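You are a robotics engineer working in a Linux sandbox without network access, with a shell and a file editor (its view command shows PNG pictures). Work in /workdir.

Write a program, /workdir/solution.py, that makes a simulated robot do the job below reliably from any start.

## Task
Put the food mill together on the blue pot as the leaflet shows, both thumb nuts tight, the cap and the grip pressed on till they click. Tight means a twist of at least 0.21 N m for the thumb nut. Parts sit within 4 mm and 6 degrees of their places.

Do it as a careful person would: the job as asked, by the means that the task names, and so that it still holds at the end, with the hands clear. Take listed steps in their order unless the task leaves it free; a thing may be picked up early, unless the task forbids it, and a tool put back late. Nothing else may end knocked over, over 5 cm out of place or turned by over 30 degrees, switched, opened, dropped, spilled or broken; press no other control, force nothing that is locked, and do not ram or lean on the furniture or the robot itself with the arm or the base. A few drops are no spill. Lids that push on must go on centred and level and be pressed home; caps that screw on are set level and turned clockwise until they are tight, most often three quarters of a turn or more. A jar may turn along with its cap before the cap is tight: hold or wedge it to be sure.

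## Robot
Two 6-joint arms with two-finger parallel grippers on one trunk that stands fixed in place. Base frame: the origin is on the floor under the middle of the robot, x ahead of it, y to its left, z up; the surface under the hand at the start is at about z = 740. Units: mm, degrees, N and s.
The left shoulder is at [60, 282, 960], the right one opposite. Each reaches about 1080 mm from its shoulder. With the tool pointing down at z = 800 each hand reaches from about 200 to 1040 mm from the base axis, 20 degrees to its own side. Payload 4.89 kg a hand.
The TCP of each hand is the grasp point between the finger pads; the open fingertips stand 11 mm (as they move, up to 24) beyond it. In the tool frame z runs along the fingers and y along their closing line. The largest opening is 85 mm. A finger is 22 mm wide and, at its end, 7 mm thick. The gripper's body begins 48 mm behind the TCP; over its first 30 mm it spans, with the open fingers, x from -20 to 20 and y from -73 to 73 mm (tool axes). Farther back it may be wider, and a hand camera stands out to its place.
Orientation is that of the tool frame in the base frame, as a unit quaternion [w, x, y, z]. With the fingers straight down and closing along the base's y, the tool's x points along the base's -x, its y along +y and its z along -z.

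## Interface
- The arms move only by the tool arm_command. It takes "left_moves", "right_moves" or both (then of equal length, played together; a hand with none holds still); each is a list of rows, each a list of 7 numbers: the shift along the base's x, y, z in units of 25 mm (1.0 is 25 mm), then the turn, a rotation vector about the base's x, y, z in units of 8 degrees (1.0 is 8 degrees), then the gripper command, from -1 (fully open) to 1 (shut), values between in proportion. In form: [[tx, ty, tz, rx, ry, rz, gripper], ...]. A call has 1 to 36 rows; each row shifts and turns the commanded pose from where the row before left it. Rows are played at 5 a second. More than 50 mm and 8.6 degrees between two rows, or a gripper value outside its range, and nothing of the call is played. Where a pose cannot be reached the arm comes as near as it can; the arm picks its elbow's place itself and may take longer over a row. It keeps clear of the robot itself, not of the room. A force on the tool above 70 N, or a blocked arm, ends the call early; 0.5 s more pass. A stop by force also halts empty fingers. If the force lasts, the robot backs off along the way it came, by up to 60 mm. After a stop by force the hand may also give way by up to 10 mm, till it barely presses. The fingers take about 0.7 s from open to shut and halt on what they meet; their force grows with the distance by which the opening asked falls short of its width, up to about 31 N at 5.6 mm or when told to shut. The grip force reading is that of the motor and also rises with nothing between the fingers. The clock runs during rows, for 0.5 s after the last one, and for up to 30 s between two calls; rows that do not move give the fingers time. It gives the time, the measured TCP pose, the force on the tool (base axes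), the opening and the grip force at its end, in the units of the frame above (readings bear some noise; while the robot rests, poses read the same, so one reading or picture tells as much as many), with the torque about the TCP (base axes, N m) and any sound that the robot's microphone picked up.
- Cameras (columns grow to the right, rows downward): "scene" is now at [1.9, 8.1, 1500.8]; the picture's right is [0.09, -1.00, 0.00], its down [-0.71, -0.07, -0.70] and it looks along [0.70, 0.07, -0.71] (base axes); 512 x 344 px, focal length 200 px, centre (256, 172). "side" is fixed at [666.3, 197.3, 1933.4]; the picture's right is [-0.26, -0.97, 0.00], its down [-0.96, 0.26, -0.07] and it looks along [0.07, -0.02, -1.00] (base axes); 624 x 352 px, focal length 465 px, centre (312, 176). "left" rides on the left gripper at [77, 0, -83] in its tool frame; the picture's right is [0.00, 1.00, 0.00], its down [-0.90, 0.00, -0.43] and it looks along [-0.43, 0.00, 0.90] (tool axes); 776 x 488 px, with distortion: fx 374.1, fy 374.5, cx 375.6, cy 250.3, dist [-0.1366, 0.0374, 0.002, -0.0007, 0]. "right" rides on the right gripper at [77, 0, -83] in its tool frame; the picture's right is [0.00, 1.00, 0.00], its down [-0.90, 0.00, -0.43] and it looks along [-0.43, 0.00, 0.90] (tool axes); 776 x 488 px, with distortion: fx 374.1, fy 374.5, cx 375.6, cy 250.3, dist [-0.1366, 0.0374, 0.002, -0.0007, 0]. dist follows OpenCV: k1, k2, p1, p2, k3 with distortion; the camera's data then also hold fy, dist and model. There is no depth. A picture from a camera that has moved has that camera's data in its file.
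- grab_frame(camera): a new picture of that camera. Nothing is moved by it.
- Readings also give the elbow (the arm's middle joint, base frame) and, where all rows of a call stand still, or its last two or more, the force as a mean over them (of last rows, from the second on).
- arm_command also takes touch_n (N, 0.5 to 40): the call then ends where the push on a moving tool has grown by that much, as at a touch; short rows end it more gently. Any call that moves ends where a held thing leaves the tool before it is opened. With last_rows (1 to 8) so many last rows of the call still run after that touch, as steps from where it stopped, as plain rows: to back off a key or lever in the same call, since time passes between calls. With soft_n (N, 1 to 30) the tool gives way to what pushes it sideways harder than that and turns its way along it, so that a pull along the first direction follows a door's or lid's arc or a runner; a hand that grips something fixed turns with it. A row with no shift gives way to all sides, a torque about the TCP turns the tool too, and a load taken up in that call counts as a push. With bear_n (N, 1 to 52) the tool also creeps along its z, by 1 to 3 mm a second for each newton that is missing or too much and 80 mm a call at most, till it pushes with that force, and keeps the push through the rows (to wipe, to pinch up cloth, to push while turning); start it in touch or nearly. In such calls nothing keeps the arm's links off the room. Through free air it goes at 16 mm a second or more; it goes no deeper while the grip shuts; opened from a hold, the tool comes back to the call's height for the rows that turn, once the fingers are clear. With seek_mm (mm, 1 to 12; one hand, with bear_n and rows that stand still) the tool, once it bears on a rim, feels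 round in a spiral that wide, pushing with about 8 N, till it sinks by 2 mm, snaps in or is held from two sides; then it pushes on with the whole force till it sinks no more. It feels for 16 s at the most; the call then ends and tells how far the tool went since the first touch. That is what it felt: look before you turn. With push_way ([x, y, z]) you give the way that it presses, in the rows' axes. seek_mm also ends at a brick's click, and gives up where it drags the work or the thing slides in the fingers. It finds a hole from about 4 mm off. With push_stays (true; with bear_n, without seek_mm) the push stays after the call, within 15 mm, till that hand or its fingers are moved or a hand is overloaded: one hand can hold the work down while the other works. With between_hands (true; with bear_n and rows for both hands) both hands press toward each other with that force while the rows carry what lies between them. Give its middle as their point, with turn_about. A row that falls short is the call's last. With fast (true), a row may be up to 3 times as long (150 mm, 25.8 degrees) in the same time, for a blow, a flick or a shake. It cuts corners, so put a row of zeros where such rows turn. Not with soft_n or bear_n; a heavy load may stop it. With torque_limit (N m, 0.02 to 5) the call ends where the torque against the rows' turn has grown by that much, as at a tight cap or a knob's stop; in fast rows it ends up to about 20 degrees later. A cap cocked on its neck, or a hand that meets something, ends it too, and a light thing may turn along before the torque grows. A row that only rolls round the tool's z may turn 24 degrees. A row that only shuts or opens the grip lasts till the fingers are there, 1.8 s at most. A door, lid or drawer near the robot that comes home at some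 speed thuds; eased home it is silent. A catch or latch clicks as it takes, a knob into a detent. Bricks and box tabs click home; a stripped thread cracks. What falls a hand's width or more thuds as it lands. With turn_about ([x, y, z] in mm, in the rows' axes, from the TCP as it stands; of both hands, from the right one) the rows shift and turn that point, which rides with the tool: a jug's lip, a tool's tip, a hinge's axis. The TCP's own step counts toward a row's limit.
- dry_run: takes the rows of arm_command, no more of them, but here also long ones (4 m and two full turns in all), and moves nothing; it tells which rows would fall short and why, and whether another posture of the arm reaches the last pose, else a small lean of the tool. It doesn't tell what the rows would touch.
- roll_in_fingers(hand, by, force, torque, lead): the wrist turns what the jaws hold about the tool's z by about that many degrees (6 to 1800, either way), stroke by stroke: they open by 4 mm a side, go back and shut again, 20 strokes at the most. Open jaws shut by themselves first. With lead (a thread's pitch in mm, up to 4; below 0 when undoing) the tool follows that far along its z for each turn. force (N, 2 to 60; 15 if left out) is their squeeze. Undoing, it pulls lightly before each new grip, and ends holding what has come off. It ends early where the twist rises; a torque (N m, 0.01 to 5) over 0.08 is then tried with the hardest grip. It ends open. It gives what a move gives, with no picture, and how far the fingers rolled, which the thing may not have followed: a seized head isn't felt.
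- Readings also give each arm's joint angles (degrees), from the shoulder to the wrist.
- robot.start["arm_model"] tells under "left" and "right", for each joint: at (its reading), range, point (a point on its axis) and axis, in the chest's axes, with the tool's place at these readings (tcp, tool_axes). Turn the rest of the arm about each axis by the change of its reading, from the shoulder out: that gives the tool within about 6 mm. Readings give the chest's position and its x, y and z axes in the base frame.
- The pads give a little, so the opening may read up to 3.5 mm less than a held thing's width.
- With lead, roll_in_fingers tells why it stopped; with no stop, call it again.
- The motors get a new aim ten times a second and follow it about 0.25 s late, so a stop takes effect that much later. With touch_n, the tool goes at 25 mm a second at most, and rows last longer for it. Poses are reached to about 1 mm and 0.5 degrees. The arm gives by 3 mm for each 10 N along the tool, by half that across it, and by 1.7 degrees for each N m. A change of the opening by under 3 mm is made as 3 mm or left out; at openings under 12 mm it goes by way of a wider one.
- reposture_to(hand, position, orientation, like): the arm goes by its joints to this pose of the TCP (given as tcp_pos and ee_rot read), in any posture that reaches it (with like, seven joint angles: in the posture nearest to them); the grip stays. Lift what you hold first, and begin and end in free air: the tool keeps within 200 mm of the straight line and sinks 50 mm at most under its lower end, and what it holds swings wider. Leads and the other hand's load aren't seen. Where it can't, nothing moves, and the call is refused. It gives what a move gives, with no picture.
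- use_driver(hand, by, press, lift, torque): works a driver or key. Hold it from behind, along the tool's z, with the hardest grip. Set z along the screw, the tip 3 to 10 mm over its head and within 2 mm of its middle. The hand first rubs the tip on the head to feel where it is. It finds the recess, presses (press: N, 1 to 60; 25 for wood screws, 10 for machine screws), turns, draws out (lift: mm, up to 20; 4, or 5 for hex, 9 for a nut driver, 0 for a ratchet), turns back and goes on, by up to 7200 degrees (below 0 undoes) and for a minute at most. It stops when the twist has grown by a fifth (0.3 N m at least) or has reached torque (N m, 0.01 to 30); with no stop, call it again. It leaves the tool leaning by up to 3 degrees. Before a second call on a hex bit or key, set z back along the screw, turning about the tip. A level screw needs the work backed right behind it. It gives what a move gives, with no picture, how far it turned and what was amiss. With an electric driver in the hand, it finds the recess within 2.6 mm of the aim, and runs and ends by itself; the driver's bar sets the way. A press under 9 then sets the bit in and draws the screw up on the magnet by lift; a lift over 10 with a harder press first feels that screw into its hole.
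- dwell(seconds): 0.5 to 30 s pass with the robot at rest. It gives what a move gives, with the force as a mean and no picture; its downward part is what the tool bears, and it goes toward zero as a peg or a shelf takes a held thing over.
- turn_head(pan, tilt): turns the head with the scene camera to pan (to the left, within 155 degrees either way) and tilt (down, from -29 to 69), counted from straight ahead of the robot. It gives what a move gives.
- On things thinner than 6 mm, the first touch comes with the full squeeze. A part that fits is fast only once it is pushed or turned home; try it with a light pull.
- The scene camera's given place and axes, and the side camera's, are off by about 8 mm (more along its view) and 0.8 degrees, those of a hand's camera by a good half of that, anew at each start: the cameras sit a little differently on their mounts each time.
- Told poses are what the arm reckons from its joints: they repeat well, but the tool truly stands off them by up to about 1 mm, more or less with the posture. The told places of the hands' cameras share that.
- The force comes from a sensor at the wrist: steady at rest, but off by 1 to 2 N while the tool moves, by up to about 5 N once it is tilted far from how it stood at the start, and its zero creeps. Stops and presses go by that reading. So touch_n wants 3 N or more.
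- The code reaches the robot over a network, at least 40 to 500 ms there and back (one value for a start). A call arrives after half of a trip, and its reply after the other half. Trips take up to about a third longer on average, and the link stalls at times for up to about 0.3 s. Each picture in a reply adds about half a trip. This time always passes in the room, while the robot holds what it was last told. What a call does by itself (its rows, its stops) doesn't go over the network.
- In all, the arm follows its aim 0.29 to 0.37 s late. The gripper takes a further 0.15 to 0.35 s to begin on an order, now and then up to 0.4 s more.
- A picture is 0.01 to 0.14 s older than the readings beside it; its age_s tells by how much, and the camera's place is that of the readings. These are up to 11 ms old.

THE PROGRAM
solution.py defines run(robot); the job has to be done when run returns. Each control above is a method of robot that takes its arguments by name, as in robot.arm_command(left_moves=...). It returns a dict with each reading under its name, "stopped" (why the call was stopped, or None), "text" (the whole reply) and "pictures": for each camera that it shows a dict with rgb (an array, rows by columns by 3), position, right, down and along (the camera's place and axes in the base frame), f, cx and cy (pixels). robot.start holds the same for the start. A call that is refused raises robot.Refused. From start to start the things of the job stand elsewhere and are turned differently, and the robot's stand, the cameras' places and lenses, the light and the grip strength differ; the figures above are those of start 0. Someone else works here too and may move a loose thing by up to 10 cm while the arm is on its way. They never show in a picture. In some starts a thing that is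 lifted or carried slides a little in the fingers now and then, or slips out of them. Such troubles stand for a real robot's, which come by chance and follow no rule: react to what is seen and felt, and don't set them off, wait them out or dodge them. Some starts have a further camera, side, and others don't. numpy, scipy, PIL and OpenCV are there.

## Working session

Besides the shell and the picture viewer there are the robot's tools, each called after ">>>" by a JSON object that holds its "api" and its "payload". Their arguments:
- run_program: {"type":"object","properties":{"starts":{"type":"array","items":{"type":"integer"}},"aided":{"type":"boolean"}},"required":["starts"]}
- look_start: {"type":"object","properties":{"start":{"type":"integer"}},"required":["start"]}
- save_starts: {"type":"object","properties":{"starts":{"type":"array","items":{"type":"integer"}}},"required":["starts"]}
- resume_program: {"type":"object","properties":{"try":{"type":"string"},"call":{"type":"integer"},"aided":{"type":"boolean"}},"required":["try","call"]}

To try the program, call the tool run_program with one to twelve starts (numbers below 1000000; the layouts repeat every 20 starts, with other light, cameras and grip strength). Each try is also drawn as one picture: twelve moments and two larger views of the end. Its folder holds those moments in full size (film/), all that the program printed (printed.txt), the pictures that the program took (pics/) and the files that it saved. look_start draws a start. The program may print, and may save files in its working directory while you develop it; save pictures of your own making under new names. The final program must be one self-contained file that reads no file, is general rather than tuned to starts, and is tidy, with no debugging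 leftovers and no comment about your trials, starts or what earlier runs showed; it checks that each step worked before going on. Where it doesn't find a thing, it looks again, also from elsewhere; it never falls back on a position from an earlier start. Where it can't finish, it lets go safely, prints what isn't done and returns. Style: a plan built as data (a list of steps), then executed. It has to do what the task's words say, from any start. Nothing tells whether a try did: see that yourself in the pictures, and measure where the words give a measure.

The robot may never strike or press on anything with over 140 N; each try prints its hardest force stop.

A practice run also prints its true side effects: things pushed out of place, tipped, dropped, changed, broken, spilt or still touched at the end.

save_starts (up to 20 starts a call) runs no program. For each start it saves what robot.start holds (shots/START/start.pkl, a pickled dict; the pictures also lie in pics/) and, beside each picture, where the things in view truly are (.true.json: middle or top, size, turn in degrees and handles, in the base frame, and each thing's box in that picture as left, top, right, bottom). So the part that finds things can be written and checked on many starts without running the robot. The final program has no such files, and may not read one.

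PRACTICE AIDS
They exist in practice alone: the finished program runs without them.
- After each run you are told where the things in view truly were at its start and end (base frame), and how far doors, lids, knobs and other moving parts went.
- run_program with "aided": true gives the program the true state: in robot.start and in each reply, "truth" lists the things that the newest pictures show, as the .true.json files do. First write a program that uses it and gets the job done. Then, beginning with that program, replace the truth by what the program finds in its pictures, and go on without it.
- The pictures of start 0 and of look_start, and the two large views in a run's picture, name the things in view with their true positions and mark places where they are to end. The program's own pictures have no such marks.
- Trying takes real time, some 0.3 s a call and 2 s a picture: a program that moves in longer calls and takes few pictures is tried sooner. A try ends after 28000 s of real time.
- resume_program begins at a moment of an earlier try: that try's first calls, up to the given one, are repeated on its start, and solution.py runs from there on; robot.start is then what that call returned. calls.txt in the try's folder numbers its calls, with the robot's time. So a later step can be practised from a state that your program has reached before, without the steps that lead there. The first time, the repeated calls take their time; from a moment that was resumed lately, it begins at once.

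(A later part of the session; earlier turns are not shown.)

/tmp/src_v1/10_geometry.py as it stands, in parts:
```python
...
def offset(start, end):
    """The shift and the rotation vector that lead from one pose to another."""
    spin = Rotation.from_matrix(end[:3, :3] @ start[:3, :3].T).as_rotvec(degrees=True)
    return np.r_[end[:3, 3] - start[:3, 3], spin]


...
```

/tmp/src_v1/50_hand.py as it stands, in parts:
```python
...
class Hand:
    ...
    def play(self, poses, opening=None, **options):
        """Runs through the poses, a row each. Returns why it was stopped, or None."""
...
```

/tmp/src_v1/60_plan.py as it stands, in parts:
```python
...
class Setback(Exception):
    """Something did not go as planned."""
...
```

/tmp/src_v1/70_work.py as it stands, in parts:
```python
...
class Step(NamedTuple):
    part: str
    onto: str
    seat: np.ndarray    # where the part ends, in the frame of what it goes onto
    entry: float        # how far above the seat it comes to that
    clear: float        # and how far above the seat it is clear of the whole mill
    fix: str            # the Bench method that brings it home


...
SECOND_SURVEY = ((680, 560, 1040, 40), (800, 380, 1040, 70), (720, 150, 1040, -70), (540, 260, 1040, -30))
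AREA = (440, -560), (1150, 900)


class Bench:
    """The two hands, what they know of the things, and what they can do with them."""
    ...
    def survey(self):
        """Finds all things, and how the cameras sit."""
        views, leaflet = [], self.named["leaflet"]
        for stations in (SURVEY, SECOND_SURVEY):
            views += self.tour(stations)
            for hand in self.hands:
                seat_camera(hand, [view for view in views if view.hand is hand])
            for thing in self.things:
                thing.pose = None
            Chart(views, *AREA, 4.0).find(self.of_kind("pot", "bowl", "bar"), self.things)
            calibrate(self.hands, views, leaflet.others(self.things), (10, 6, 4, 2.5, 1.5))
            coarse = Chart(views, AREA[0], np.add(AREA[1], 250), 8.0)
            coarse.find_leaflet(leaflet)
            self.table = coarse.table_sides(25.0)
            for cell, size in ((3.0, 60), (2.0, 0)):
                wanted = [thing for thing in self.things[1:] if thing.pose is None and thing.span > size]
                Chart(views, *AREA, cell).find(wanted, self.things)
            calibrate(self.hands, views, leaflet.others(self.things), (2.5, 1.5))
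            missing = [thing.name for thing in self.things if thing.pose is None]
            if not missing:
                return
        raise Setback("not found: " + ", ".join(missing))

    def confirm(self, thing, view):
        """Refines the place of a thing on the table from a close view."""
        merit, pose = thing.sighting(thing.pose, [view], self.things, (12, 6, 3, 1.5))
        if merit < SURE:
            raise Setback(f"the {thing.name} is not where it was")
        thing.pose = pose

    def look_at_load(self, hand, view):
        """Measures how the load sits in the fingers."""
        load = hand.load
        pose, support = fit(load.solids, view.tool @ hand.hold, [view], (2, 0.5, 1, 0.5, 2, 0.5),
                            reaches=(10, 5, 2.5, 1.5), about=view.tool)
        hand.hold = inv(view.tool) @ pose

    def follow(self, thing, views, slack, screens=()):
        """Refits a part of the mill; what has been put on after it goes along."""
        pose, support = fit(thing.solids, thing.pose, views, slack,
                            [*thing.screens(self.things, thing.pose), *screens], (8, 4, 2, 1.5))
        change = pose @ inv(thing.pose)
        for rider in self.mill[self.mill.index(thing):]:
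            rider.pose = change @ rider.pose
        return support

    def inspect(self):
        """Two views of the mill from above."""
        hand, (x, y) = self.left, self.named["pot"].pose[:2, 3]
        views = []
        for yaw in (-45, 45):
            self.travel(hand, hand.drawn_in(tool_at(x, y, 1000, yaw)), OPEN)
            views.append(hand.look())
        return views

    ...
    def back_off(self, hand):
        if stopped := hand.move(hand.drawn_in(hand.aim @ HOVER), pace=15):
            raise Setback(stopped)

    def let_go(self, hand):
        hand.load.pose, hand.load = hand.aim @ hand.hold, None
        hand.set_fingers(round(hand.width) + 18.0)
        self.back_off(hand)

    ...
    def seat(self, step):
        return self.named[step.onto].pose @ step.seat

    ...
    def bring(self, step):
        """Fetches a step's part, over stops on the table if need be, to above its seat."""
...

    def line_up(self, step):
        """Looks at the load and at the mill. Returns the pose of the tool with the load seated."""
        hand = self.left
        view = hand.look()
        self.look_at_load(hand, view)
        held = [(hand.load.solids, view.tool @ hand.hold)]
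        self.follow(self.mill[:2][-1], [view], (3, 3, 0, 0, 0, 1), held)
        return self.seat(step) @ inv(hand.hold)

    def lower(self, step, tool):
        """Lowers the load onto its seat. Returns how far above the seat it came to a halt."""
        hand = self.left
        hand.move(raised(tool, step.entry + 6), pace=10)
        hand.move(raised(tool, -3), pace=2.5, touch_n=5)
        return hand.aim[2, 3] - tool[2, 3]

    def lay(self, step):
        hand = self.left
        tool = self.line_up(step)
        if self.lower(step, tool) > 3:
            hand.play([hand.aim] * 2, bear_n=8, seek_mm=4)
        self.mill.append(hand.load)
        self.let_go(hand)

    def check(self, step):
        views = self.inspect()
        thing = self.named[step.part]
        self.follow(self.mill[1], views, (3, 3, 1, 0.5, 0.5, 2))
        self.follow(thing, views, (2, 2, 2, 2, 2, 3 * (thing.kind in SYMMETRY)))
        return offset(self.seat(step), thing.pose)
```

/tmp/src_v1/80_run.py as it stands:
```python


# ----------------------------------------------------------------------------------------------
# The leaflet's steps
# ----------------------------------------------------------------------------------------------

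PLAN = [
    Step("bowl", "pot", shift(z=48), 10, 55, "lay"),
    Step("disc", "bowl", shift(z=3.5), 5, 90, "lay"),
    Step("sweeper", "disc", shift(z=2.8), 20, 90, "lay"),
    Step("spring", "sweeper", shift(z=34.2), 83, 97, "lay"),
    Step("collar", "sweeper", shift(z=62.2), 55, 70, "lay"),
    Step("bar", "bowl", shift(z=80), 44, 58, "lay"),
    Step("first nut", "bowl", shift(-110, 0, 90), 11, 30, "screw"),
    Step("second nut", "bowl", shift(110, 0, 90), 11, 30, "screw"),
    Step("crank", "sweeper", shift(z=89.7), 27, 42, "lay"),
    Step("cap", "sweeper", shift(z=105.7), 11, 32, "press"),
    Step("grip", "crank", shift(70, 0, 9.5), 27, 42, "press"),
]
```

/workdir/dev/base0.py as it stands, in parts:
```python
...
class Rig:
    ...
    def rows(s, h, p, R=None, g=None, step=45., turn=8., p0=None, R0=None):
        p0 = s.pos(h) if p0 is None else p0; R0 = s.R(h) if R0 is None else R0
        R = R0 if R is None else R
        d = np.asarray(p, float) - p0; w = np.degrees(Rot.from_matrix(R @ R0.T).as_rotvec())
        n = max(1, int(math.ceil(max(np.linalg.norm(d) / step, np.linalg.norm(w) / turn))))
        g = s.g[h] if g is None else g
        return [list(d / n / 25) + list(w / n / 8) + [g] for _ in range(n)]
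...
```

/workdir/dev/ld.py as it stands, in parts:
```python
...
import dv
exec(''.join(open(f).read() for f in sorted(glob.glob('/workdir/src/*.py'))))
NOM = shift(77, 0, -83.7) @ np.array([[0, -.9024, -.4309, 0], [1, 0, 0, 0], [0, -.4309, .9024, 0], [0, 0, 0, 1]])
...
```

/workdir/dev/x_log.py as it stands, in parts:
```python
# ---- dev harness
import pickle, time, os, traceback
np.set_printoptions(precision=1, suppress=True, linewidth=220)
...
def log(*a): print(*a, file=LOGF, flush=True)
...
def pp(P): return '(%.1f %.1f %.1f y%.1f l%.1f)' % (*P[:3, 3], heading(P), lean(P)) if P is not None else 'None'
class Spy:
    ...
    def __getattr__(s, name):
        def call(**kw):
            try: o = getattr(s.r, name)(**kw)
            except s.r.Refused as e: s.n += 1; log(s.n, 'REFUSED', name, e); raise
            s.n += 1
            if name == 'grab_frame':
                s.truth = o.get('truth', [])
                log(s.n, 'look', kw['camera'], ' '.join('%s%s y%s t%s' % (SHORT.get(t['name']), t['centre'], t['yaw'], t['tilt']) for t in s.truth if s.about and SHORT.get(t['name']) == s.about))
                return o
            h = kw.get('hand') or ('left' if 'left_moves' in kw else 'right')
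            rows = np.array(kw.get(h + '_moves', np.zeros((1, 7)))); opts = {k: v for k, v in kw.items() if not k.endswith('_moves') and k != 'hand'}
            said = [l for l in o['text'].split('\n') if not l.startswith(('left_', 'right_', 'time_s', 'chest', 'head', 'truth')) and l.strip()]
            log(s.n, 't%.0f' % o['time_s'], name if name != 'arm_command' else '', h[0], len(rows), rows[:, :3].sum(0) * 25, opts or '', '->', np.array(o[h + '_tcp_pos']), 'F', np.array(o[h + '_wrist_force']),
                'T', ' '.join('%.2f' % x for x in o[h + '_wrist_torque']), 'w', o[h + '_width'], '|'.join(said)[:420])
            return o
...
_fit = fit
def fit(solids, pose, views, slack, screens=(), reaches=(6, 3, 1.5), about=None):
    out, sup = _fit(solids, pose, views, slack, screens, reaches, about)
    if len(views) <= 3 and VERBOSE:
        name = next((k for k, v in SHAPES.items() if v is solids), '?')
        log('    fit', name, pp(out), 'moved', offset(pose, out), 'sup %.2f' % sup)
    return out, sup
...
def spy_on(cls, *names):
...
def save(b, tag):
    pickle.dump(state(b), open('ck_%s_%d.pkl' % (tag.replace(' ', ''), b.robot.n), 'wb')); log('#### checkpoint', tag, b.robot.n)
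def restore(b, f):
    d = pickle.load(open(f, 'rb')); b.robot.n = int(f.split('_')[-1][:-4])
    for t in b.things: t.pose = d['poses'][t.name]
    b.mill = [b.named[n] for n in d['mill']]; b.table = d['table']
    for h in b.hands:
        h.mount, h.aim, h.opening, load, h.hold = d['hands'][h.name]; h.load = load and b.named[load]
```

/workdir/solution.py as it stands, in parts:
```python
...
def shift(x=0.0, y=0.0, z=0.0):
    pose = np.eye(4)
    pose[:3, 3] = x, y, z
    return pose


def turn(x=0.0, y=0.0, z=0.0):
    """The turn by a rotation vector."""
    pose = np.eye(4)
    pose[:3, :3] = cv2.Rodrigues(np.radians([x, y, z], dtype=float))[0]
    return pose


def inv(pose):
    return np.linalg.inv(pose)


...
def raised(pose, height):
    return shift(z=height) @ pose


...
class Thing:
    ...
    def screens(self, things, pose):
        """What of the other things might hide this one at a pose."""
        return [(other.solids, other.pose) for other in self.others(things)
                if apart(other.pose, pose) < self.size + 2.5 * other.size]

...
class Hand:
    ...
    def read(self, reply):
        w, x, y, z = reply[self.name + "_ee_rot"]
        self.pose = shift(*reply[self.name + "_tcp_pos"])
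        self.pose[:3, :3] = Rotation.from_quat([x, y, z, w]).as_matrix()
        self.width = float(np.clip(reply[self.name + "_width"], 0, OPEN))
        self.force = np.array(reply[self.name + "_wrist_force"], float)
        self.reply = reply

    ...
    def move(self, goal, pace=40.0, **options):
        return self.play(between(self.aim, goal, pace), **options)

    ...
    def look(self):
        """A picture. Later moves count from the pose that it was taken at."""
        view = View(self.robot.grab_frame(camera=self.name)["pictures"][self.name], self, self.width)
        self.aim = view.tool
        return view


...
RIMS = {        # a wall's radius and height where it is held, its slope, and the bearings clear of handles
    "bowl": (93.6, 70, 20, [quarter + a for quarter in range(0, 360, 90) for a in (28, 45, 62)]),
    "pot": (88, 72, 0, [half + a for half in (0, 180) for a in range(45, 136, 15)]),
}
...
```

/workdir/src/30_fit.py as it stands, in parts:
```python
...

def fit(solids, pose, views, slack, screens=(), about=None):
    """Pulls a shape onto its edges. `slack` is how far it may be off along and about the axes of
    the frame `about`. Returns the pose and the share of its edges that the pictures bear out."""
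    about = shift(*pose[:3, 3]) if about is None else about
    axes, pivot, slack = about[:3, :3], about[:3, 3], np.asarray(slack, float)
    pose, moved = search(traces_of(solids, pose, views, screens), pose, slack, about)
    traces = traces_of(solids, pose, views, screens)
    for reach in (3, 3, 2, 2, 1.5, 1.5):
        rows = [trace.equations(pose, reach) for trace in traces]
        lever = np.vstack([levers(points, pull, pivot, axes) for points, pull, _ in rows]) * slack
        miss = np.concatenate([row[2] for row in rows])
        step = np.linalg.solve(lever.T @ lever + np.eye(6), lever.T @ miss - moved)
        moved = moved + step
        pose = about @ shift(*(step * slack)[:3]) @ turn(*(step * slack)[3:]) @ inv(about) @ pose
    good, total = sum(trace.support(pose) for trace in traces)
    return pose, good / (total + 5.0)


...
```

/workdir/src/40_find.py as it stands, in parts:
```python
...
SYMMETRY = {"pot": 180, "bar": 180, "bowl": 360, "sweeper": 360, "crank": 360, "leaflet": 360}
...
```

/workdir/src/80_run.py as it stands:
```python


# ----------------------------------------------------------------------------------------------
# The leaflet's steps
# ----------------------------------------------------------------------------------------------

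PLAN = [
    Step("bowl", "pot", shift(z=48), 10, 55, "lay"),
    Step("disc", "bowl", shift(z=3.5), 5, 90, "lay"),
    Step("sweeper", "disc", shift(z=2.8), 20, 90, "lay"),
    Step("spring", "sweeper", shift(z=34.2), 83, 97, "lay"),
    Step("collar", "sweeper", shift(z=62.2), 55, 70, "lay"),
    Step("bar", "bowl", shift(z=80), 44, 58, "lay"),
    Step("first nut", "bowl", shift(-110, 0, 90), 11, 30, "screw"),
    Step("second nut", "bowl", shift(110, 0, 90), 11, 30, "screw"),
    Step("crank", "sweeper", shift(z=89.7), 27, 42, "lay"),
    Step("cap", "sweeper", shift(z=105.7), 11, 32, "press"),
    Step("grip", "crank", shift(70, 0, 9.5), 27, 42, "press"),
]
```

View /tmp/m.png

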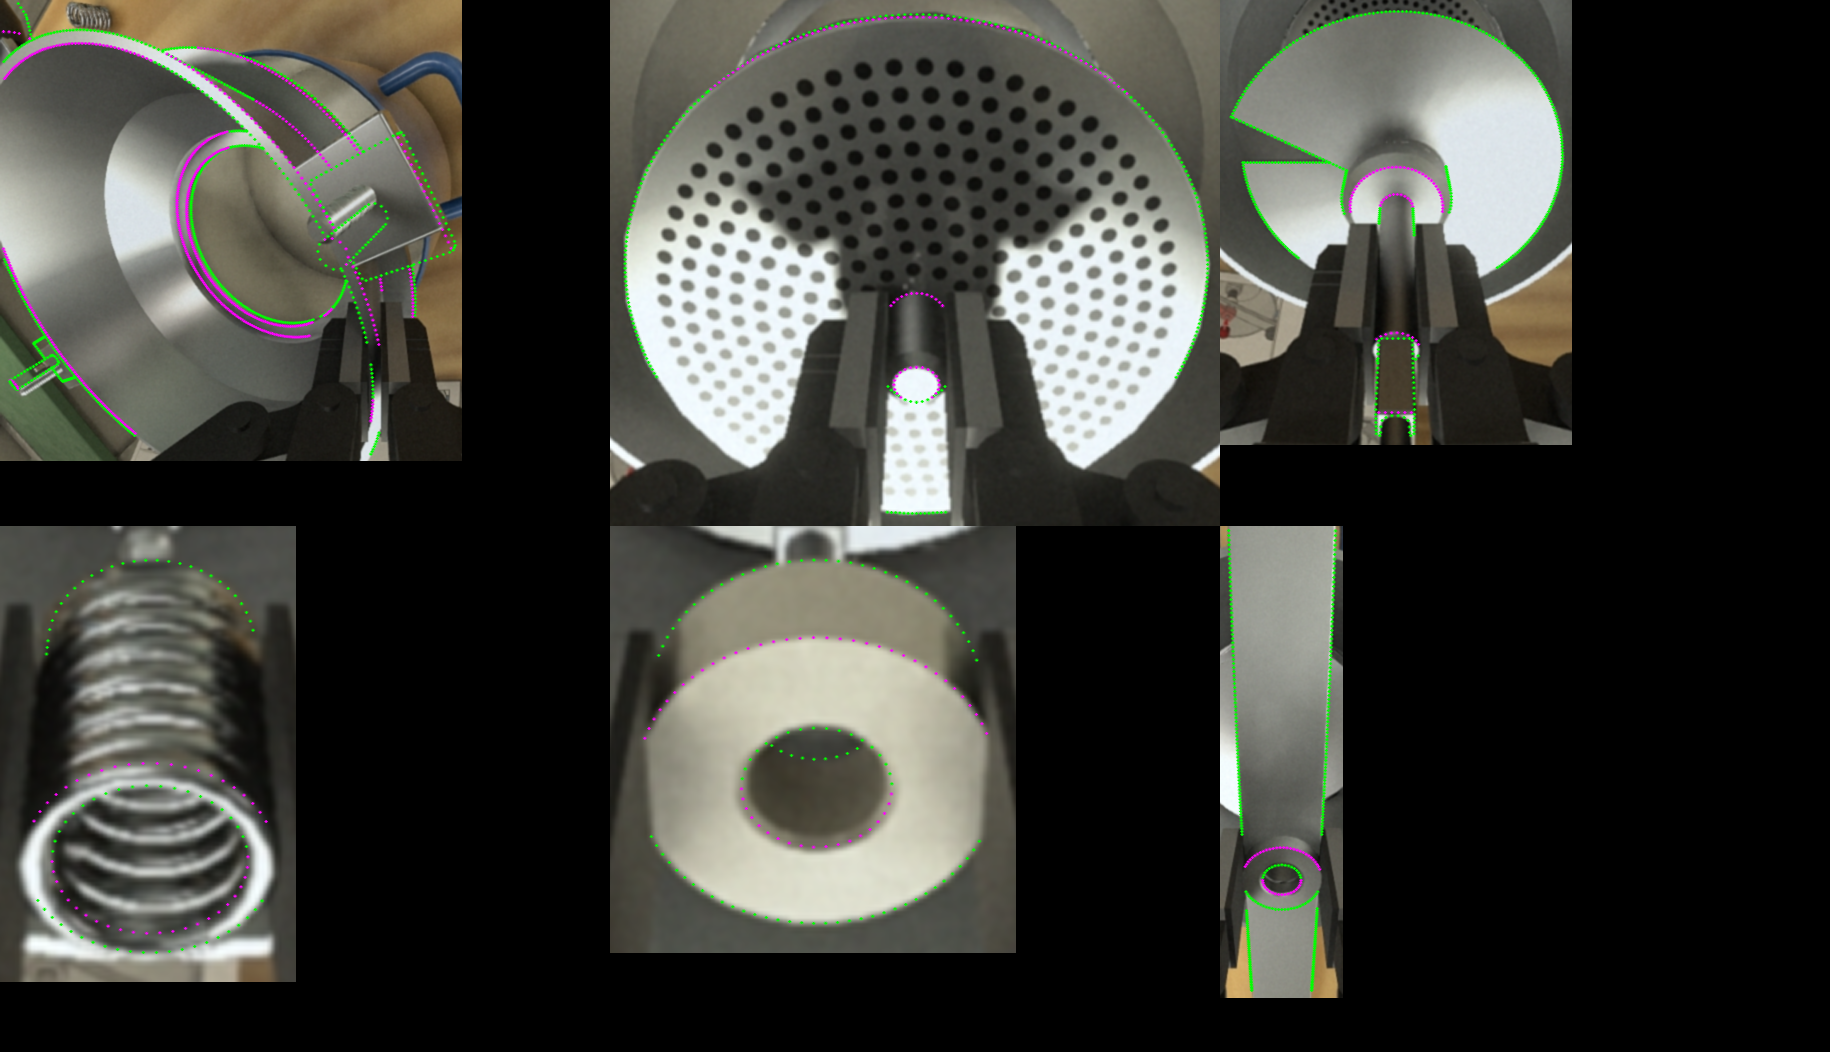

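```bash
cd /workdir && export OMP_NUM_THREADS=1 OPENBLAS_NUM_THREADS=1 && python3 - <<'EOF'
s=open('src/70_work.py').read()
s=s.replace("self.things, (12, 6, 3, 1.5))","self.things)")
a=s.index('    def look_at_load'); b=s.index('    def inspect')
s=s[:a]+'''    def look_at_load(self, hand, view):
        """Measures how the load sits in the fingers."""
        load, pose = hand.load, view.tool @ hand.hold
        about, slack = (pose, (2, 2, 2, 2, 2, 3)) if load.kind in RIMS else (view.tool, (1, 0.3, 2, 0.5, 2, 0.5))
        pose, support = fit(load.solids, pose, [view], slack, about=about)
        hand.hold = inv(view.tool) @ pose

    def follow(self, thing, views, slack, screens=()):
        """Refits a part of the mill; what has been put on after it goes along."""
        pose, support = fit(thing.solids, thing.pose, views, slack,
                            [*thing.screens(self.things, thing.pose), *screens])
        change = pose @ inv(thing.pose)
        for rider in self.mill[self.mill.index(thing):]:
            rider.pose = change @ rider.pose
        return support

'''+s[b:]
open('src/70_work.py','w').write(s)
s=open('src/80_run.py').read()
s=s.replace('shift(z=48)','shift(z=48.5)')
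open('src/80_run.py','w').write(s)
s=open('dev/x_log.py').read()
s=s.replace("import pickle, time, os, traceback","import pickle, time, os, traceback, re")
s=s.replace("""if not l.startswith(('left_', 'right_', 'time_s', 'chest', 'head', 'truth')) and l.strip()]""",
"""if not l.startswith(('left_', 'right_', 'time_s', 'chest', 'head', 'truth', 'stops so far')) and l.strip() and 'joints allow' not in l]
            said = [re.sub(r'; the commanded pose.*| \\((left|right) hand\\)', '', l).replace('the force on the tool changed by as much as was asked', 'TOUCH').replace('stopped in row', 'row') for l in said]""")
s=s.replace("""rows[:, :3].sum(0) * 25, opts or '',""","""str(np.round(rows[:, :3].sum(0) * 25).astype(int)).replace('  ', ' '), ' '.join('%s=%s' % i for i in opts.items()),""")
s=s.replace("""def fit(solids, pose, views, slack, screens=(), reaches=(6, 3, 1.5), about=None):
    out, sup = _fit(solids, pose, views, slack, screens, reaches, about)""","""def fit(solids, pose, views, slack, screens=(), about=None):
    out, sup = _fit(solids, pose, views, slack, screens, about)""")
open('dev/x_log.py','w').write(s)
EOF
cat > dev/x_t2.py <<'EOF'

spy_on(Bench, 'survey', 'make_room', 'take', 'set_down', 'drag', 'bring', 'line_up', 'lower', 'lay', 'check')
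STATE = %s
def run(robot):
    b = Bench(Spy(robot), PLAN)
    try:
        restore(b, STATE)
        for s in PLAN[:6]: b.named[s.part].pose = b.seat(s) if s.part != 'bowl' else shift(799.7, 222.9, 788.5) @ turn(z=-89.5)
        s = PLAN[6]; h = b.left
        b.bring(s); save(b, 'fixnut')
        view = h.look(); b.look_at_load(h, view)
        b.follow(b.mill[1], [view], (3, 3, 1, 0, 0, 1), [(h.load.solids, view.tool @ h.hold)])
        tool = b.seat(s) @ inv(h.hold); log('tool', pp(tool))
        h.move(raised(tool, 17), pace=10); log('aim', pp(h.aim), 'pose', pp(h.pose)); h.aim = h.pose
        h.move(raised(tool, -3), pace=1.5, touch_n=4); log('height', h.aim[2, 3] - tool[2, 3]); h.look(); save(b, 'onstud')
        for k in range(3):
            h.read(b.robot.roll_in_fingers(hand='left', by=360, force=15, torque=0.3, lead=1.0)); h.look()
            log('height', h.aim[2, 3] - tool[2, 3], pp(h.aim))
    except Exception:
        log(traceback.format_exc())
EOF
cat > dev/mk.py <<'EOF'
# usage: mk.py test.py [checkpoint.pkl] -> solution.py with the checkpoint embedded as STATE
import sys, glob, pickle, ast
t = open(sys.argv[1]).read()
if len(sys.argv) > 2:
    t = t.replace('STATE = %s', 'STATE = %r' % ((int(sys.argv[2].split('_')[-1][:-4]), open(sys.argv[2], 'rb').read()),))
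else: t = t.replace('STATE = %s', 'STATE = None')
s = ''.join(open(f).read() for f in sorted(glob.glob('/workdir/src/*.py'))) + open('/workdir/dev/x_log.py').read() + t
ast.parse(s); open('/workdir/solution.py', 'w').write(s); print(s.count('\n'), 'lines')
EOF
python3 - <<'EOF'
s=open('/workdir/dev/x_log.py').read()
s=s.replace("""    d = pickle.load(open(f, 'rb')); b.robot.n = int(f.split('_')[-1][:-4])""","""    d = pickle.loads(f[1]); b.robot.n = f[0]""")
open('/workdir/dev/x_log.py','w').write(s)
EOF
tail -3 runs/008_start0/calls.txt; python3 dev/mk.py dev/x_t2.py runs/008_start0/ck_end_142.pkl
```

```text
140 339.1 s grab_frame
141 342.3 s arm_command
142 342.5 s grab_frame
1513 lines
```

>>> {"api": "resume_program", "payload": {"try": "008_start0", "call": 142, "aided": true}}

```text
start 0: the program ran to its end; ended at 453 s after 17 calls; force stops 1, the hardest at 70 N; side effects: none; picture: runs/009_start0/film.png
truly, at the start (base frame, mm): blue enamel pot middle [799.0, 226.0, 783.0], turned -90.0 degrees; food mill bowl middle [873.0, 611.0, 790.0], turned 29.0 degrees; sieve disc middle [830.0, -1.0, 751.0], turned -82.0 degrees; spiral sweeper middle [827.0, -183.0, 798.0], turned -63.0 degrees; coil spring middle [574.0, 88.0, 754.0], turned 18.0 degrees; white collar middle [653.0, 494.0, 746.0], turned -92.0 degrees; cross bar middle [692.0, -80.0, 748.0], turned -82.0 degrees; red crank middle [592.0, -15.0, 758.0], turned 146.0 degrees; thumb nut middle [611.0, 275.0, 748.0], turned 115.0 degrees; thumb nut middle [628.0, 337.0, 748.0], turned -24.0 degrees; wooden grip middle [576.0, -175.0, 755.0], turned 13.0 degrees; red cap middle [558.0, -102.0, 749.0], turned -36.0 degrees
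truly, at the end (base frame, mm): blue enamel pot middle [801.0, 223.0, 783.0], turned -91.0 degrees; food mill bowl middle [754.0, 224.0, 840.0], turned -89.0 degrees; sieve disc middle [800.0, 224.0, 804.0], turned -44.0 degrees; spiral sweeper middle [800.0, 224.0, 854.0], turned -88.0 degrees; coil spring middle [800.0, 225.0, 843.0], turned 49.0 degrees; white collar middle [800.0, 225.0, 863.0], turned -117.0 degrees; cross bar middle [801.0, 225.0, 877.0], turned -89.0 degrees; red crank middle [592.0, -15.0, 758.0], turned 146.0 degrees; thumb nut middle [799.0, 335.0, 891.0], turned 158.0 degrees; thumb nut middle [628.0, 337.0, 748.0], turned -24.0 degrees; wooden grip middle [576.0, -169.0, 754.0], turned 81.0 degrees; red cap middle [558.0, -102.0, 749.0], turned -36.0 degrees; leaflet middle [1061.0, 23.0, 873.0], turned -99.0 degrees
```

```bash
cd /workdir && cat runs/009_start0/log.txt | cut -c1-330; ls runs/009_start0/pics | tail -14
```

```text
== bring first nut 
== take first nut tilt 0
143 t346  l 10 [-236  51 -162]  -> [561.  275.1 838.9] F [-0.4  0.   0.6] T 0.01 -0.03 0.01 w 50.4 
144 look left nut[561.0, 275.0, 748.0] y146.0 t0 nut[628.0, 337.0, 748.0] y-24.0 t0
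    fit nut (560.4 275.8 740.0 y28.8 l0.0) moved [-0.3  0.6  0.   0.   0.  -1.2] sup 0.80
145 t347  l 1 [ 0  0 -16]  -> [560.7 275.1 822.9] F [-0.2  0.   0.2] T 0.00 -0.01 0.02 w 50.4 
146 t350  l 11 [ 0  0 -55] touch_n=6 -> [560.5 275.3 767.9] F [-0.3 -0.4  0.6] T 0.06 -0.03 0.02 w 50.4 
147 t352  l 3 [0 0 0]  -> [560.5 275.3 768. ] F [ 0.  -0.3  0.6] T 0.04 0.02 0.02 w 29.2 
148 t354  l 5 [ 0 0 70]  -> [560.3 275.  837.2] F [-0.1 -0.4 -0.3] T 0.06 0.01 -0.02 w 29.2 
149 t358  l 16 [238 57 99]  -> [798.9 331.8 936.7] F [0.1 0.2 0.4] T -0.04 0.03 0.01 w 29.2 
#### checkpoint fixnut 149
150 look left nut[799.0, 332.0, 917.0] y147.0 t0 nut[628.0, 337.0, 748.0] y-24.0 t0
    fit nut (798.7 332.3 908.6 y-89.7 l0.4) moved [ 0.1 -0.  -0.1 -0.  -0.   0. ] sup 0.74
    fit bowl (799.5 222.7 788.7 y-89.0 l0.0) moved [-0.2 -0.2  0.2  0.   0.   0.5] sup 0.77
tool (797.6 332.7 906.5 y-179.0 l180.0)
151 t360  l 2 [ -1  0 -13]  -> [797.4 331.9 923.3] F [-0.4 -0.1  0.2] T 0.00 -0.03 0.01 w 29.2 
aim (797.6 332.7 923.5 y-179.0 l180.0) pose (797.4 331.9 923.3 y-178.9 l179.8)
152 t362  l 14 [ 0  1 -20] touch_n=4 -> [797.7 333.1 913.1] F [-0.2 -0.3  0.2] T 0.02 0.01 0.03 w 29.2 row 10: TOUCH
height 6.554381624250368
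153 look left nut[798.0, 333.0, 894.0] y148.0 t0 nut[628.0, 337.0, 748.0] y-24.0 t0
#### checkpoint onstud 153
154 t392 roll_in_fingers l 1 [0 0 0] by=360 force=15 torque=0.3 lead=1.0 -> [798.3 333.1 912.4] F [0.  0.1 0.2] T -0.01 0.01 0.00 w 43.9 fingers rolled: 360.0|strokes: 4
155 look left nut[798.0, 333.0, 893.0] y149.0 t0 nut[628.0, 337.0, 748.0] y-24.0 t0
height 5.5663899090178575 (797.8 333.5 912.1 y-179.1 l179.7)
156 t423 roll_in_fingers l 1 [0 0 0] by=360 force=15 torque=0.3 lead=1.0 -> [798.4 333.5 912.1] F [ 0.1 -0.1 -0.1] T 0.00 0.02 0.01 w 43.9 fingers rolled: 360.0|strokes: 4
157 look left nut[799.0, 334.0, 892.0] y151.0 t0 nut[628.0, 337.0, 748.0] y-24.0 t0
height 5.18416863297557 (798.0 333.8 911.7 y-178.7 l179.1)
158 t453 roll_in_fingers l 1 [0 0 0] by=360 force=15 torque=0.3 lead=1.0 -> [798.1 333.3 911. ] F [-0.2  0.4 -0.3] T -0.05 -0.02 0.00 w 43.9 fingers rolled: 360.0|strokes: 4
159 look left nut[799.0, 335.0, 891.0] y158.0 t0 nut[628.0, 337.0, 748.0] y-24.0 t0
height 4.308685808947189 (797.7 334.1 910.9 y-178.8 l179.0)
171_left.json
171_left.png
173_left.json
173_left.png
180_left.json
180_left.png
183_left.json
183_left.png
186_left.json
186_left.png
189_left.json
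189_left.png
192_left.json
192_left.png
```

```bash
cd /workdir && cat > dev/x_t2.py <<'EOF'

spy_on(Bench, 'survey', 'make_room', 'take', 'set_down', 'drag', 'bring', 'line_up', 'lower', 'lay', 'check')
STATE = %s
def run(robot):
    b = Bench(Spy(robot), PLAN)
    try:
        restore(b, STATE); b.robot.n = 159; b.robot.about = 'nut'
        s = PLAN[6]; h = b.left
        for k in range(2):
            o = b.robot.roll_in_fingers(hand='left', by=1800, force=15, torque=0.3, lead=1.0); h.read(o); log({k: v for k, v in o.items() if k not in ('pictures', 'truth')}); h.look()
            log(pp(h.aim))
        h.opening = 44
        b.mill.append(h.load); h.load.pose = b.seat(s); h.load = None; b.back_off(h); save(b, 'nut1')
        b.inspect()
    except Exception:
        log(traceback.format_exc())
EOF
python3 dev/mk.py dev/x_t2.py runs/009_start0/ck_onstud_153.pkl
```

```text
1509 lines
```

>>> {"api": "resume_program", "payload": {"try": "009_start0", "call": 159, "aided": true}}

```text
start 0: the program ran to its end; ended at 555 s after 9 calls; force stops 0; side effects: none; picture: runs/010_start0/film.png
truly, at the start (base frame, mm): blue enamel pot middle [799.0, 226.0, 783.0], turned -90.0 degrees; food mill bowl middle [873.0, 611.0, 790.0], turned 29.0 degrees; sieve disc middle [830.0, -1.0, 751.0], turned -82.0 degrees; spiral sweeper middle [827.0, -183.0, 798.0], turned -63.0 degrees; coil spring middle [574.0, 88.0, 754.0], turned 18.0 degrees; white collar middle [653.0, 494.0, 746.0], turned -92.0 degrees; cross bar middle [692.0, -80.0, 748.0], turned -82.0 degrees; red crank middle [592.0, -15.0, 758.0], turned 146.0 degrees; thumb nut middle [611.0, 275.0, 748.0], turned 115.0 degrees; thumb nut middle [628.0, 337.0, 748.0],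 turned -24.0 degrees; wooden grip middle [576.0, -175.0, 755.0], turned 13.0 degrees; red cap middle [558.0, -102.0, 749.0], turned -36.0 degrees
truly, at the end (base frame, mm): blue enamel pot middle [801.0, 223.0, 783.0], turned -91.0 degrees; food mill bowl middle [752.0, 225.0, 840.0], turned -91.0 degrees; sieve disc middle [798.0, 223.0, 804.0], turned -45.0 degrees; spiral sweeper middle [798.0, 223.0, 854.0], turned -90.0 degrees; coil spring middle [798.0, 225.0, 843.0], turned 47.0 degrees; white collar middle [798.0, 224.0, 863.0], turned -118.0 degrees; cross bar middle [798.0, 224.0, 877.0], turned -91.0 degrees; red crank middle [592.0, -15.0, 758.0], turned 146.0 degrees; thumb nut middle [800.0, 334.0, 888.0], turned 136.0 degrees; thumb nut middle [628.0, 337.0, 748.0], turned -24.0 degrees; wooden grip middle [576.0, -169.0, 754.0], turned 81.0 degrees; red cap middle [558.0, -102.0, 749.0], turned -36.0 degrees; leaflet middle [1061.0, 23.0, 873.0], turned -99.0 degrees
```

```bash
cd /workdir; cat runs/010_start0/log.txt | cut -c1-1500
```

```text
160 t522 roll_in_fingers l 1 [0 0 0] by=1800 force=15 torque=0.3 lead=1.0 -> [799.7 334.4 909.5] F [ 0.  -0.3  0.1] T 0.05 0.02 0.00 w 42.0 fingers rolled: 1050.0|strokes: 7
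{'stopped': None, 'text': 'time_s: 521.6\nleft_tcp_pos: [799.7, 334.4, 909.5]\nleft_ee_rot: [-0.008, 0.962, 0.272, -0.003]\nleft_wrist_force: [0.0, -0.3, 0.1]\nleft_mean force: [-0.29, -0.35, 0.02]\nleft_wrist_torque: [0.05, 0.02, 0.0]\nleft_width: 42.0\nleft_grasp_force: 0.1\nleft_joint angles: [-3.5, 39.1, 0.0, 71.4, 110.0, 90.8, -151.9]\nleft_elbow: [328.1, 429.0, 1290.0]\nright_tcp_pos: [500.2, -470.2, 1099.2]\nright_ee_rot: [0.002, -0.001, 1.0, 0.001]\nright_wrist_force: [0.3, 0.8, -0.9]\nright_mean force: [0.22, 0.86, -0.73]\nright_wrist_torque: [-0.12, 0.03, 0.02]\nright_width: 22.8\nright_grasp_force: 0.1\nright_joint angles: [-24.2, -9.3, 0.0, 104.9, 95.7, 89.8, -24.3]\nright_elbow: [0.1, -385.0, 1379.0]\nchest position: [-0.0, -0.2, 960.0]\nchest axes: [[1.0, 0.0, 0.0], [0.0, 1.0, 0.0], [0.0, 0.0, 1.0]]\nhead pan, tilt: [5.3, 45.5]\nstops so far: 1, the hardest at 70 N\nfingers rolled: 1050.0\nstrokes: 7', 'time_s': 521.6, 'left_tcp_pos': [799.7, 334.4, 909.5], 'left_ee_rot': [-0.008, 0.962, 0.272, -0.003], 'left_wrist_force': [0.0, -0.3, 0.1], 'left_mean force': [-0.29, -0.35, 0.02], 'left_wrist_torque': [0.05, 0.02, 0.0], 'left_width': 42.0, 'left_grasp_force': 0.1, 'left_joint angles': [-3.5, 39.1, 0.0, 71.4, 110.0, 90.8, -151.9], 'left_elbow': [328.1, 429.0, 1290.0], 'right_tcp_pos': [500.2, -470.2, 1099.2], 'right_ee_rot': [0.002, -0.001, 1.0, 0.001], 'right_wrist_force': [0.3, 0.8, -0.9], 'right_mean force': [0.22, 0.86, -0.73], 'right_wrist_torque': [-0.12, 0
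161 look left nut[799.0, 334.0, 888.0] y-171.0 t0 nut[628.0, 337.0, 748.0] y-24.0 t0
(799.3 335.1 908.8 y31.6 l179.0)
162 t547 roll_in_fingers l 1 [0 0 0] by=1800 force=15 torque=0.3 lead=1.0 -> [799.6 333.8 909.7] F [0. 0. 0.] T -0.02 0.03 0.00 w 42.0 fingers rolled: 44.0|strokes: 2|stopped: the twist at the wrist rose to the torque asked for
{'stopped': 'the twist at the wrist rose to the torque asked for', 'text': 'time_s: 546.7\nleft_tcp_pos: [799.6, 333.8, 909.7]\nleft_ee_rot: [0.002, -0.214, 0.977, 0.008]\nleft_wrist_force: [0.0, 0.0, 0.0]\nleft_mean force: [-0.48, -0.08, 0.02]\nleft_wrist_torque: [-0.02, 0.03, 0.0]\nleft_width: 42.0\nleft_grasp_force: 0.1\nleft_joint angles: [-3.4, 38.9, 0.0, 71.9, 110.8, 91.0, 21.4]\nleft_elbow: [327.0, 428.8, 1291.1]\nright_tcp_pos: [500.2, -470.2, 1099.2]\nright_ee_rot: [0.002, -0.001, 1.0, 0.001]\nright_wrist_force: [0.4, 0.7, -0.8]\nright_mean force: [0.42, 0.79, -0.71]\nright_wrist_torque: [-0.1, 0.05, 0.03]\nright_width: 22.8\nright_grasp_force: 0.0\nright_joint angles: [-24.2, -9.3, 0.0, 104.9, 95.7, 89.8, -24.3]\nright_elbow: [0.1, -385.0, 1379.0]\nchest position: [-0.0, -0.2, 960.0]\nchest axes: [[1.0, 0.0, 0.0], [0.0, 1.0, 0.0], [0.0, 0.0, 1.0]]\nhead pan, tilt: [5.3, 45.5]\nstops so far: 1, the hardest at 70 N\nfingers rolled: 44.0\nstrokes: 2\nstopped: the twist at the wrist rose to the torque asked for', 'time_s': 546.7, 'left_tcp_pos': [799.6, 333.8, 909.7], 'left_ee_rot': [0.002, -0.214, 0.977, 0.008], 'left_wrist_force': [0.0, 0.0, 0.0], 'left_mean force': [-0.48, -0.08, 0.02], 'left_wrist_torque': [-0.02, 0.03, 0.0], 'left_width': 42.0, 'left_grasp_force': 0.1, 'left_joint angles': [-3.4, 38.9, 0.0, 71.9, 110.8, 91.0, 21.4], 'left_elbow': [327.0, 428.8, 1291.1], 'right_tcp_pos': [500.2, -470.2, 1099.2], 'right_ee_rot':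 [0.002, -0.001, 1.0, 0.001], 'right_wr
163 look left nut[800.0, 334.0, 888.0] y136.0 t0 nut[628.0, 337.0, 748.0] y-24.0 t0
(799.1 334.2 909.4 y-155.3 l179.0)
164 t549  l 5 [ 0 -1 70]  -> [800.2 332.4 979.2] F [-0.3 -0.3 -0.3] T 0.06 -0.04 -0.01 w 44.9 
#### checkpoint nut1 164
165 t551  l 9 [ -2 -108  21]  -> [798.1 224.5 999.8] F [-0.4  0.1 -0.1] T -0.02 -0.03 -0.01 w 84.8 
166 look left nut[800.0, 334.0, 888.0] y136.0 t0 nut[628.0, 337.0, 748.0] y-24.0 t0
167 t555  l 12 [-1 0 0]  -> [ 797.1  224.5 1000.1] F [ 0.  -0.2 -0.2] T 0.03 0.01 0.02 w 84.8 
168 look left nut[800.0, 334.0, 888.0] y136.0 t0 nut[628.0, 337.0, 748.0] y-24.0 t0
```

```bash
cd /workdir && python3 - <<'EOF'
s=open('src/70_work.py').read()
s=s.replace('''    entry: float        # how far above the seat it comes to that
    clear: float        # and how far above the seat it is clear of the whole mill
''','''    rest: float         # how far above the seat its weight alone leaves it
    entry: float        # how far above the seat it first meets the mill
    clear: float        # and from how far above the seat the camera sees past it
''')
a=s.index('    def line_up')
s=s[:a]+'''    def line_up(self, step):
        """Looks at the load and at the mill. Returns the pose of the tool with the load seated."""
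        hand, base, guide = self.left, self.mill[:2][-1], self.named[step.onto]
        view = hand.look()
        self.look_at_load(hand, view)
        held = [(hand.load.solids, view.tool @ hand.hold)]
        self.follow(base, [view], (3, 3, 0.5, 0, 0, 1.5), held)
        if guide is not base:
            self.follow(guide, [view], (0.7, 0.7, 0, 0.3, 0.3, 2 * (guide.kind in SYMMETRY)), held)
        return self.seat(step) @ inv(hand.hold)

    def lower(self, step):
        """Lowers the load till it rests; where it lands on a rim, it feels for the hole."""
        hand, tool = self.left, self.line_up(step)
        hand.move(raised(tool, step.entry + 6), pace=5, touch_n=8)
        hand.aim = hand.pose
        goal = raised(tool, step.rest - 3)
        for _ in range(3):
            hand.move(goal, pace=2, touch_n=5)
            if hand.aim[2, 3] - goal[2, 3] < 5:
                return
            hand.play([hand.aim] * 2, bear_n=8, seek_mm=4)
            goal = raised(hand.aim, min(goal[2, 3] - hand.aim[2, 3], -1))
        raise Setback(f"the {step.part} does not go on")

    def lay(self, step):
        self.lower(step)
        self.mill.append(self.left.load)
        self.let_go(self.left)

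    def screw(self, step):
        hand = self.left
        self.lower(step)
        self.mill.append(hand.load)
        hand.load.pose, hand.load = self.seat(step), None
        for _ in range(5):
            hand.read(self.robot.roll_in_fingers(hand=hand.name, by=1800, torque=TWIST, lead=PITCH))
            hand.aim, hand.opening = hand.pose, hand.width
            if hand.reply["stopped"]:
                break
        self.back_off(hand)

    def check(self, step):
        views = self.inspect()
        thing = self.named[step.part]
        self.follow(self.mill[1], views, (3, 3, 0.5, 0, 0, 2))
        self.follow(thing, views, (1.5, 1.5, 3, 1, 1, 3 * (thing.kind in SYMMETRY)))
        return offset(self.seat(step), thing.pose)
'''
s=s.replace('''AREA = (440, -560), (1150, 900)
''','''AREA = (440, -560), (1150, 900)
TWIST, PITCH = 0.32, 1.0    # to what torque the nuts are tightened, in N m, and their thread
''')
open('src/70_work.py','w').write(s)
s=open('src/80_run.py').read()
a=s.index('PLAN = [')
s=s[:a]+'''PLAN = [
    Step("bowl", "pot", shift(z=48.5), 0, 36, 55, "lay"),
    Step("disc", "bowl", shift(z=3.5), 0, 8, 90, "lay"),
    Step("sweeper", "disc", shift(z=2.8), 0, 20, 90, "lay"),
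    Step("spring", "sweeper", shift(z=34.2), 0, 83, 97, "lay"),
    Step("collar", "sweeper", shift(z=62.2), 0, 55, 72, "lay"),
    Step("bar", "bowl", shift(z=80), 0, 44, 58, "lay"),
    Step("first nut", "bowl", shift(-110, 0, 90), 6.5, 11, 33, "screw"),
    Step("second nut", "bowl", shift(110, 0, 90), 6.5, 11, 33, "screw"),
    Step("crank", "sweeper", shift(z=89.7), 0, 27, 44, "lay"),
    Step("cap", "sweeper", shift(z=105.7), 0, 11, 32, "press"),
    Step("grip", "crank", shift(70, 0, 9.5), 0, 27, 46, "press"),
]
'''
open('src/80_run.py','w').write(s)
EOF
cat > dev/x_t2.py <<'EOF'

spy_on(Bench, 'survey', 'make_room', 'take', 'set_down', 'drag', 'bring', 'line_up', 'lower', 'lay', 'screw', 'check')
STATE = %s
def run(robot):
    b = Bench(Spy(robot), PLAN)
    try:
        restore(b, STATE); h = b.left; h.aim = h.pose
        b.check(PLAN[6])
        for s in PLAN[7:9]:
            save(b, s.part); b.bring(s); save(b, 'fix' + s.part); getattr(b, s.fix)(s); b.check(s)
        s = PLAN[9]; save(b, s.part); b.bring(s); save(b, 'fix' + s.part)
        tool = b.line_up(s)
        h.move(raised(tool, 17), pace=5); h.aim = h.pose
        h.move(raised(tool, -3), pace=1.5, touch_n=4); log('height', h.aim[2, 3] - tool[2, 3]); h.look(); save(b, 'ontip')
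        for f in (8, 16, 24, 32, 40, 48):
            h.play([h.aim] * 8, bear_n=f); log('height', h.pose[2, 3] - tool[2, 3]); h.look()
            if 'click' in h.reply['text']: log(h.reply.keys()); break
    except Exception:
        log(traceback.format_exc())
EOF
python3 dev/mk.py dev/x_t2.py runs/010_start0/ck_nut1_164.pkl
```

```text
1532 lines
```

>>> {"api": "resume_program", "payload": {"try": "010_start0", "call": 164, "aided": true}}

```text
start 0: the program ran to its end; ended at 761 s after 28 calls; force stops 0; side effects: none; picture: runs/011_start0/film.png
truly, at the start (base frame, mm): blue enamel pot middle [799.0, 226.0, 783.0], turned -90.0 degrees; food mill bowl middle [873.0, 611.0, 790.0], turned 29.0 degrees; sieve disc middle [830.0, -1.0, 751.0], turned -82.0 degrees; spiral sweeper middle [827.0, -183.0, 798.0], turned -63.0 degrees; coil spring middle [574.0, 88.0, 754.0], turned 18.0 degrees; white collar middle [653.0, 494.0, 746.0], turned -92.0 degrees; cross bar middle [692.0, -80.0, 748.0], turned -82.0 degrees; red crank middle [592.0, -15.0, 758.0], turned 146.0 degrees; thumb nut middle [611.0, 275.0, 748.0], turned 115.0 degrees; thumb nut middle [628.0, 337.0, 748.0], turned -24.0 degrees; wooden grip middle [576.0, -175.0, 755.0], turned 13.0 degrees; red cap middle [558.0, -102.0, 749.0], turned -36.0 degrees
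truly, at the end (base frame, mm): blue enamel pot middle [800.0, 223.0, 783.0], turned -91.0 degrees; food mill bowl middle [754.0, 226.0, 840.0], turned -93.0 degrees; sieve disc middle [800.0, 223.0, 804.0], turned -47.0 degrees; spiral sweeper middle [799.0, 224.0, 854.0], turned -92.0 degrees; cross bar middle [800.0, 224.0, 877.0], turned -93.0 degrees; red crank middle [596.0, -7.0, 758.0], turned 167.0 degrees; thumb nut middle [794.0, 114.0, 888.0], turned -68.0 degrees; wooden grip middle [576.0, -169.0, 754.0], turned 81.0 degrees; red cap middle [558.0, -102.0, 749.0], turned -36.0 degrees; leaflet middle [1061.0, 23.0, 873.0], turned -99.0 degrees
```

```bash
cd /workdir; cat runs/011_start0/log.txt | cut -c1-200
```

```text
== check first nut 
165 t551  l 9 [ -3 -108  21]  -> [797.3 223.9 999.9] F [-0.4  0.3 -0.2] T -0.05 -0.03 -0.01 w 84.8 
166 look left nut[800.0, 334.0, 888.0] y136.0 t0 nut[628.0, 337.0, 748.0] y-24.0 t0
167 t555  l 12 [0 0 0]  -> [ 797.   224.1 1000. ] F [-0.1 -0.1 -0.2] T 0.01 0.01 0.01 w 84.8 
168 look left nut[800.0, 334.0, 888.0] y136.0 t0 nut[628.0, 337.0, 748.0] y-24.0 t0
    fit bowl (797.8 224.6 788.2 y-90.8 l0.0) moved [-1.7  1.9 -0.5  0.   0.  -1.8] sup 0.84
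    fit nut (799.7 335.6 877.9 y-90.8 l0.1) moved [ 0.3  1.  -0.3  0.  -0.1  0. ] sup 0.82
== check -> [ 0.3  1.  -0.3  0.  -0.1  0. ]
#### checkpoint second nut 168
== bring second nut 
== take second nut tilt 0
169 t558  l 8 [-170 113 -162]  -> [627.4 337.4 837.8] F [ 0.  -0.2  0. ] T 0.03 0.00 0.02 w 50.1 
170 look left nut[628.0, 337.0, 748.0] y-24.0 t0
    fit nut (627.4 337.5 740.0 y0.4 l0.0) moved [0.1 0.  0.  0.  0.  0.4] sup 0.84
171 t559  l 1 [ 0  0 -15]  -> [627.7 336.5 823.4] F [-0.1  0.1 -0.3] T -0.02 0.02 0.04 w 50.1 
172 t562  l 11 [ 0  0 -55] touch_n=6 -> [628.  336.1 768.1] F [-0.2  0.  -0.1] T -0.01 -0.01 0.02 w 50.1 
173 t564  l 3 [0 0 0]  -> [627.9 336.1 768.1] F [-0.1  0.  -0.3] T -0.02 0.01 0.03 w 29.6 
174 t566  l 5 [ 0 0 70]  -> [627.8 336.1 838.2] F [ 0.2  0.2 -0.7] T -0.04 0.03 0.00 w 29.6 
175 t571  l 18 [ 169 -223 101]  -> [797.1 113.5 939.7] F [-0.4  0.1  0.7] T -0.03 -0.03 0.03 w 29.6 
#### checkpoint fixsecond nut 175
== screw second nut 
== lower second nut 
== line_up second nut 
176 look left nut[797.0, 113.0, 920.0] y-51.0 t0
    fit nut (796.8 113.9 911.6 y-90.7 l0.2) moved [-0.1 -0.1 -0.2 -0.  -0.2 -0. ] sup 0.71
    fit bowl (797.5 224.7 788.8 y-91.0 l0.0) moved [-0.3  0.1  0.6  0.   0.  -0.2] sup 0.88
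== line_up -> (795.6 114.8 906.7 y164.0 l179.8)
177 t573  l 4 [ -1  1 -16] touch_n=8 -> [796.  114.4 924. ] F [ 0.1  0.  -0.4] T 0.02 0.01 0.03 w 29.6 
178 t575  l 7 [ 0  0 -14] touch_n=5 -> [795.2 114.2 913.3] F [0.4 0.3 0.6] T -0.08 0.05 0.00 w 29.2 row 7: TOUCH
179 t641 roll_in_fingers l 1 [0 0 0] by=1800 torque=0.32 lead=1.0 -> [795.1 113.5 910.6] F [ 0.8 -0.2 -0.5] T 0.02 0.14 0.02 w 43.9 fingers rolled: 1050.0|strokes: 7
180 t705 roll_in_fingers l 1 [0 0 0] by=1800 torque=0.32 lead=1.0 -> [794.7 113.5 908.3] F [ 0.1 -0.4 -0.3] T 0.06 0.03 0.02 w 43.9 fingers rolled: 900.0|strokes: 6
181 t742 roll_in_fingers l 1 [0 0 0] by=1800 torque=0.32 lead=1.0 -> [794.6 114.  908.5] F [ 0.  -0.5  0.2] T 0.05 0.00 0.02 w 42.0 fingers rolled: 232.0|strokes: 4|stopped: the twist at the wrist ros
182 t744  l 5 [-1 1 70]  -> [792.8 114.8 979. ] F [ 0.2 -0.2 -0.5] T 0.02 0.03 0.00 w 42.0 
== check second nut 
183 t746  l 6 [ 3 110 22]  -> [797.1 224.7 999.8] F [-0.2 -0.2 -0.6] T 0.02 -0.03 0.00 w 85.2 
184 look left nut[805.0, 334.0, 888.0] y134.0 t0 nut[794.0, 114.0, 888.0] y-68.0 t0
185 t750  l 12 [ 1 -1 0]  -> [ 798.   224.1 1000. ] F [ 0.1 -0.3  0. ] T 0.04 0.02 0.01 w 85.2 
186 look left nut[805.0, 334.0, 888.0] y134.0 t0 nut[794.0, 114.0, 888.0] y-68.0 t0
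    fit bowl (799.2 224.3 788.2 y-92.9 l0.0) moved [ 1.7 -0.5 -0.5  0.   0.  -1.9] sup 0.88
    fit nut (793.6 113.7 877.8 y-92.9 l0.3) moved [ 0.  -0.7 -0.5  0.1  0.3 -0. ] sup 0.74
== check -> [ 0.  -0.7 -0.5  0.1  0.3 -0. ]
#### checkpoint crank 186
== bring crank 
== take crank tilt 0
187 t753  l 10 [-177 -258 -164]  -> [621.5 -34.5 836.1] F [-0.2 -0.4 -0.3] T 0.02 -0.02 0.00 w 44.5 
188 look left crank[592.0, -15.0, 758.0] y146.0 t0
    fit crank (619.9 -33.5 740.0 y146.4 l0.0) moved [-0.5  0.1  0.   0.   0.   0. ] sup 0.95
189 t754  l 1 [ -1  1 -15]  -> [620.1 -33.3 821.7] F [ 0.2 -0.2  0. ] T 0.04 0.03 0.01 w 44.5 
190 t757  l 11 [ 0  0 -55] touch_n=6 -> [620.2 -33.6 766.5] F [ 0.1 -0.6  0.3] T 0.08 0.03 0.02 w 44.5 
191 t760  l 3 [0 0 0]  -> [620.3 -33.6 766.4] F [-0.4 -0.2 -0.2] T 0.04 -0.03 0.03 w 24.1 
192 t761  l 5 [ 0 0 70]  -> [620.3 -33.6 835.9] F [-0.2 -0.6 -0.3] T 0.10 -0.01 0.00 w 0.0 row 5: the held thing left the tool
== SETBACK in bring : stopped in row 5 (left hand): the held thing left the tool; the commanded pose is now the measured one
Traceback (most recent call last):
  File "solution.py", line 1523, in run
    save(b, s.part); b.bring(s); save(b, 'fix' + s.part); getattr(b, s.fix)(s); b.check(s)
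                     ~~~~~~~^^^
  File "solution.py", line 1498, in wrapper
    try: r = _f(self, *a, **k)
             ~~^^^^^^^^^^^^^^^
  File "solution.py", line 1379, in bring
    self.back_off(hand)
    ~~~~~~~~~~~~~^^^^^^
  File "solution.py", line 1269, in back_off
    raise Setback(stopped)
<run_path>.Setback: stopped in row 5 (left hand): the held thing left the tool; the commanded pose is now the measured one
```

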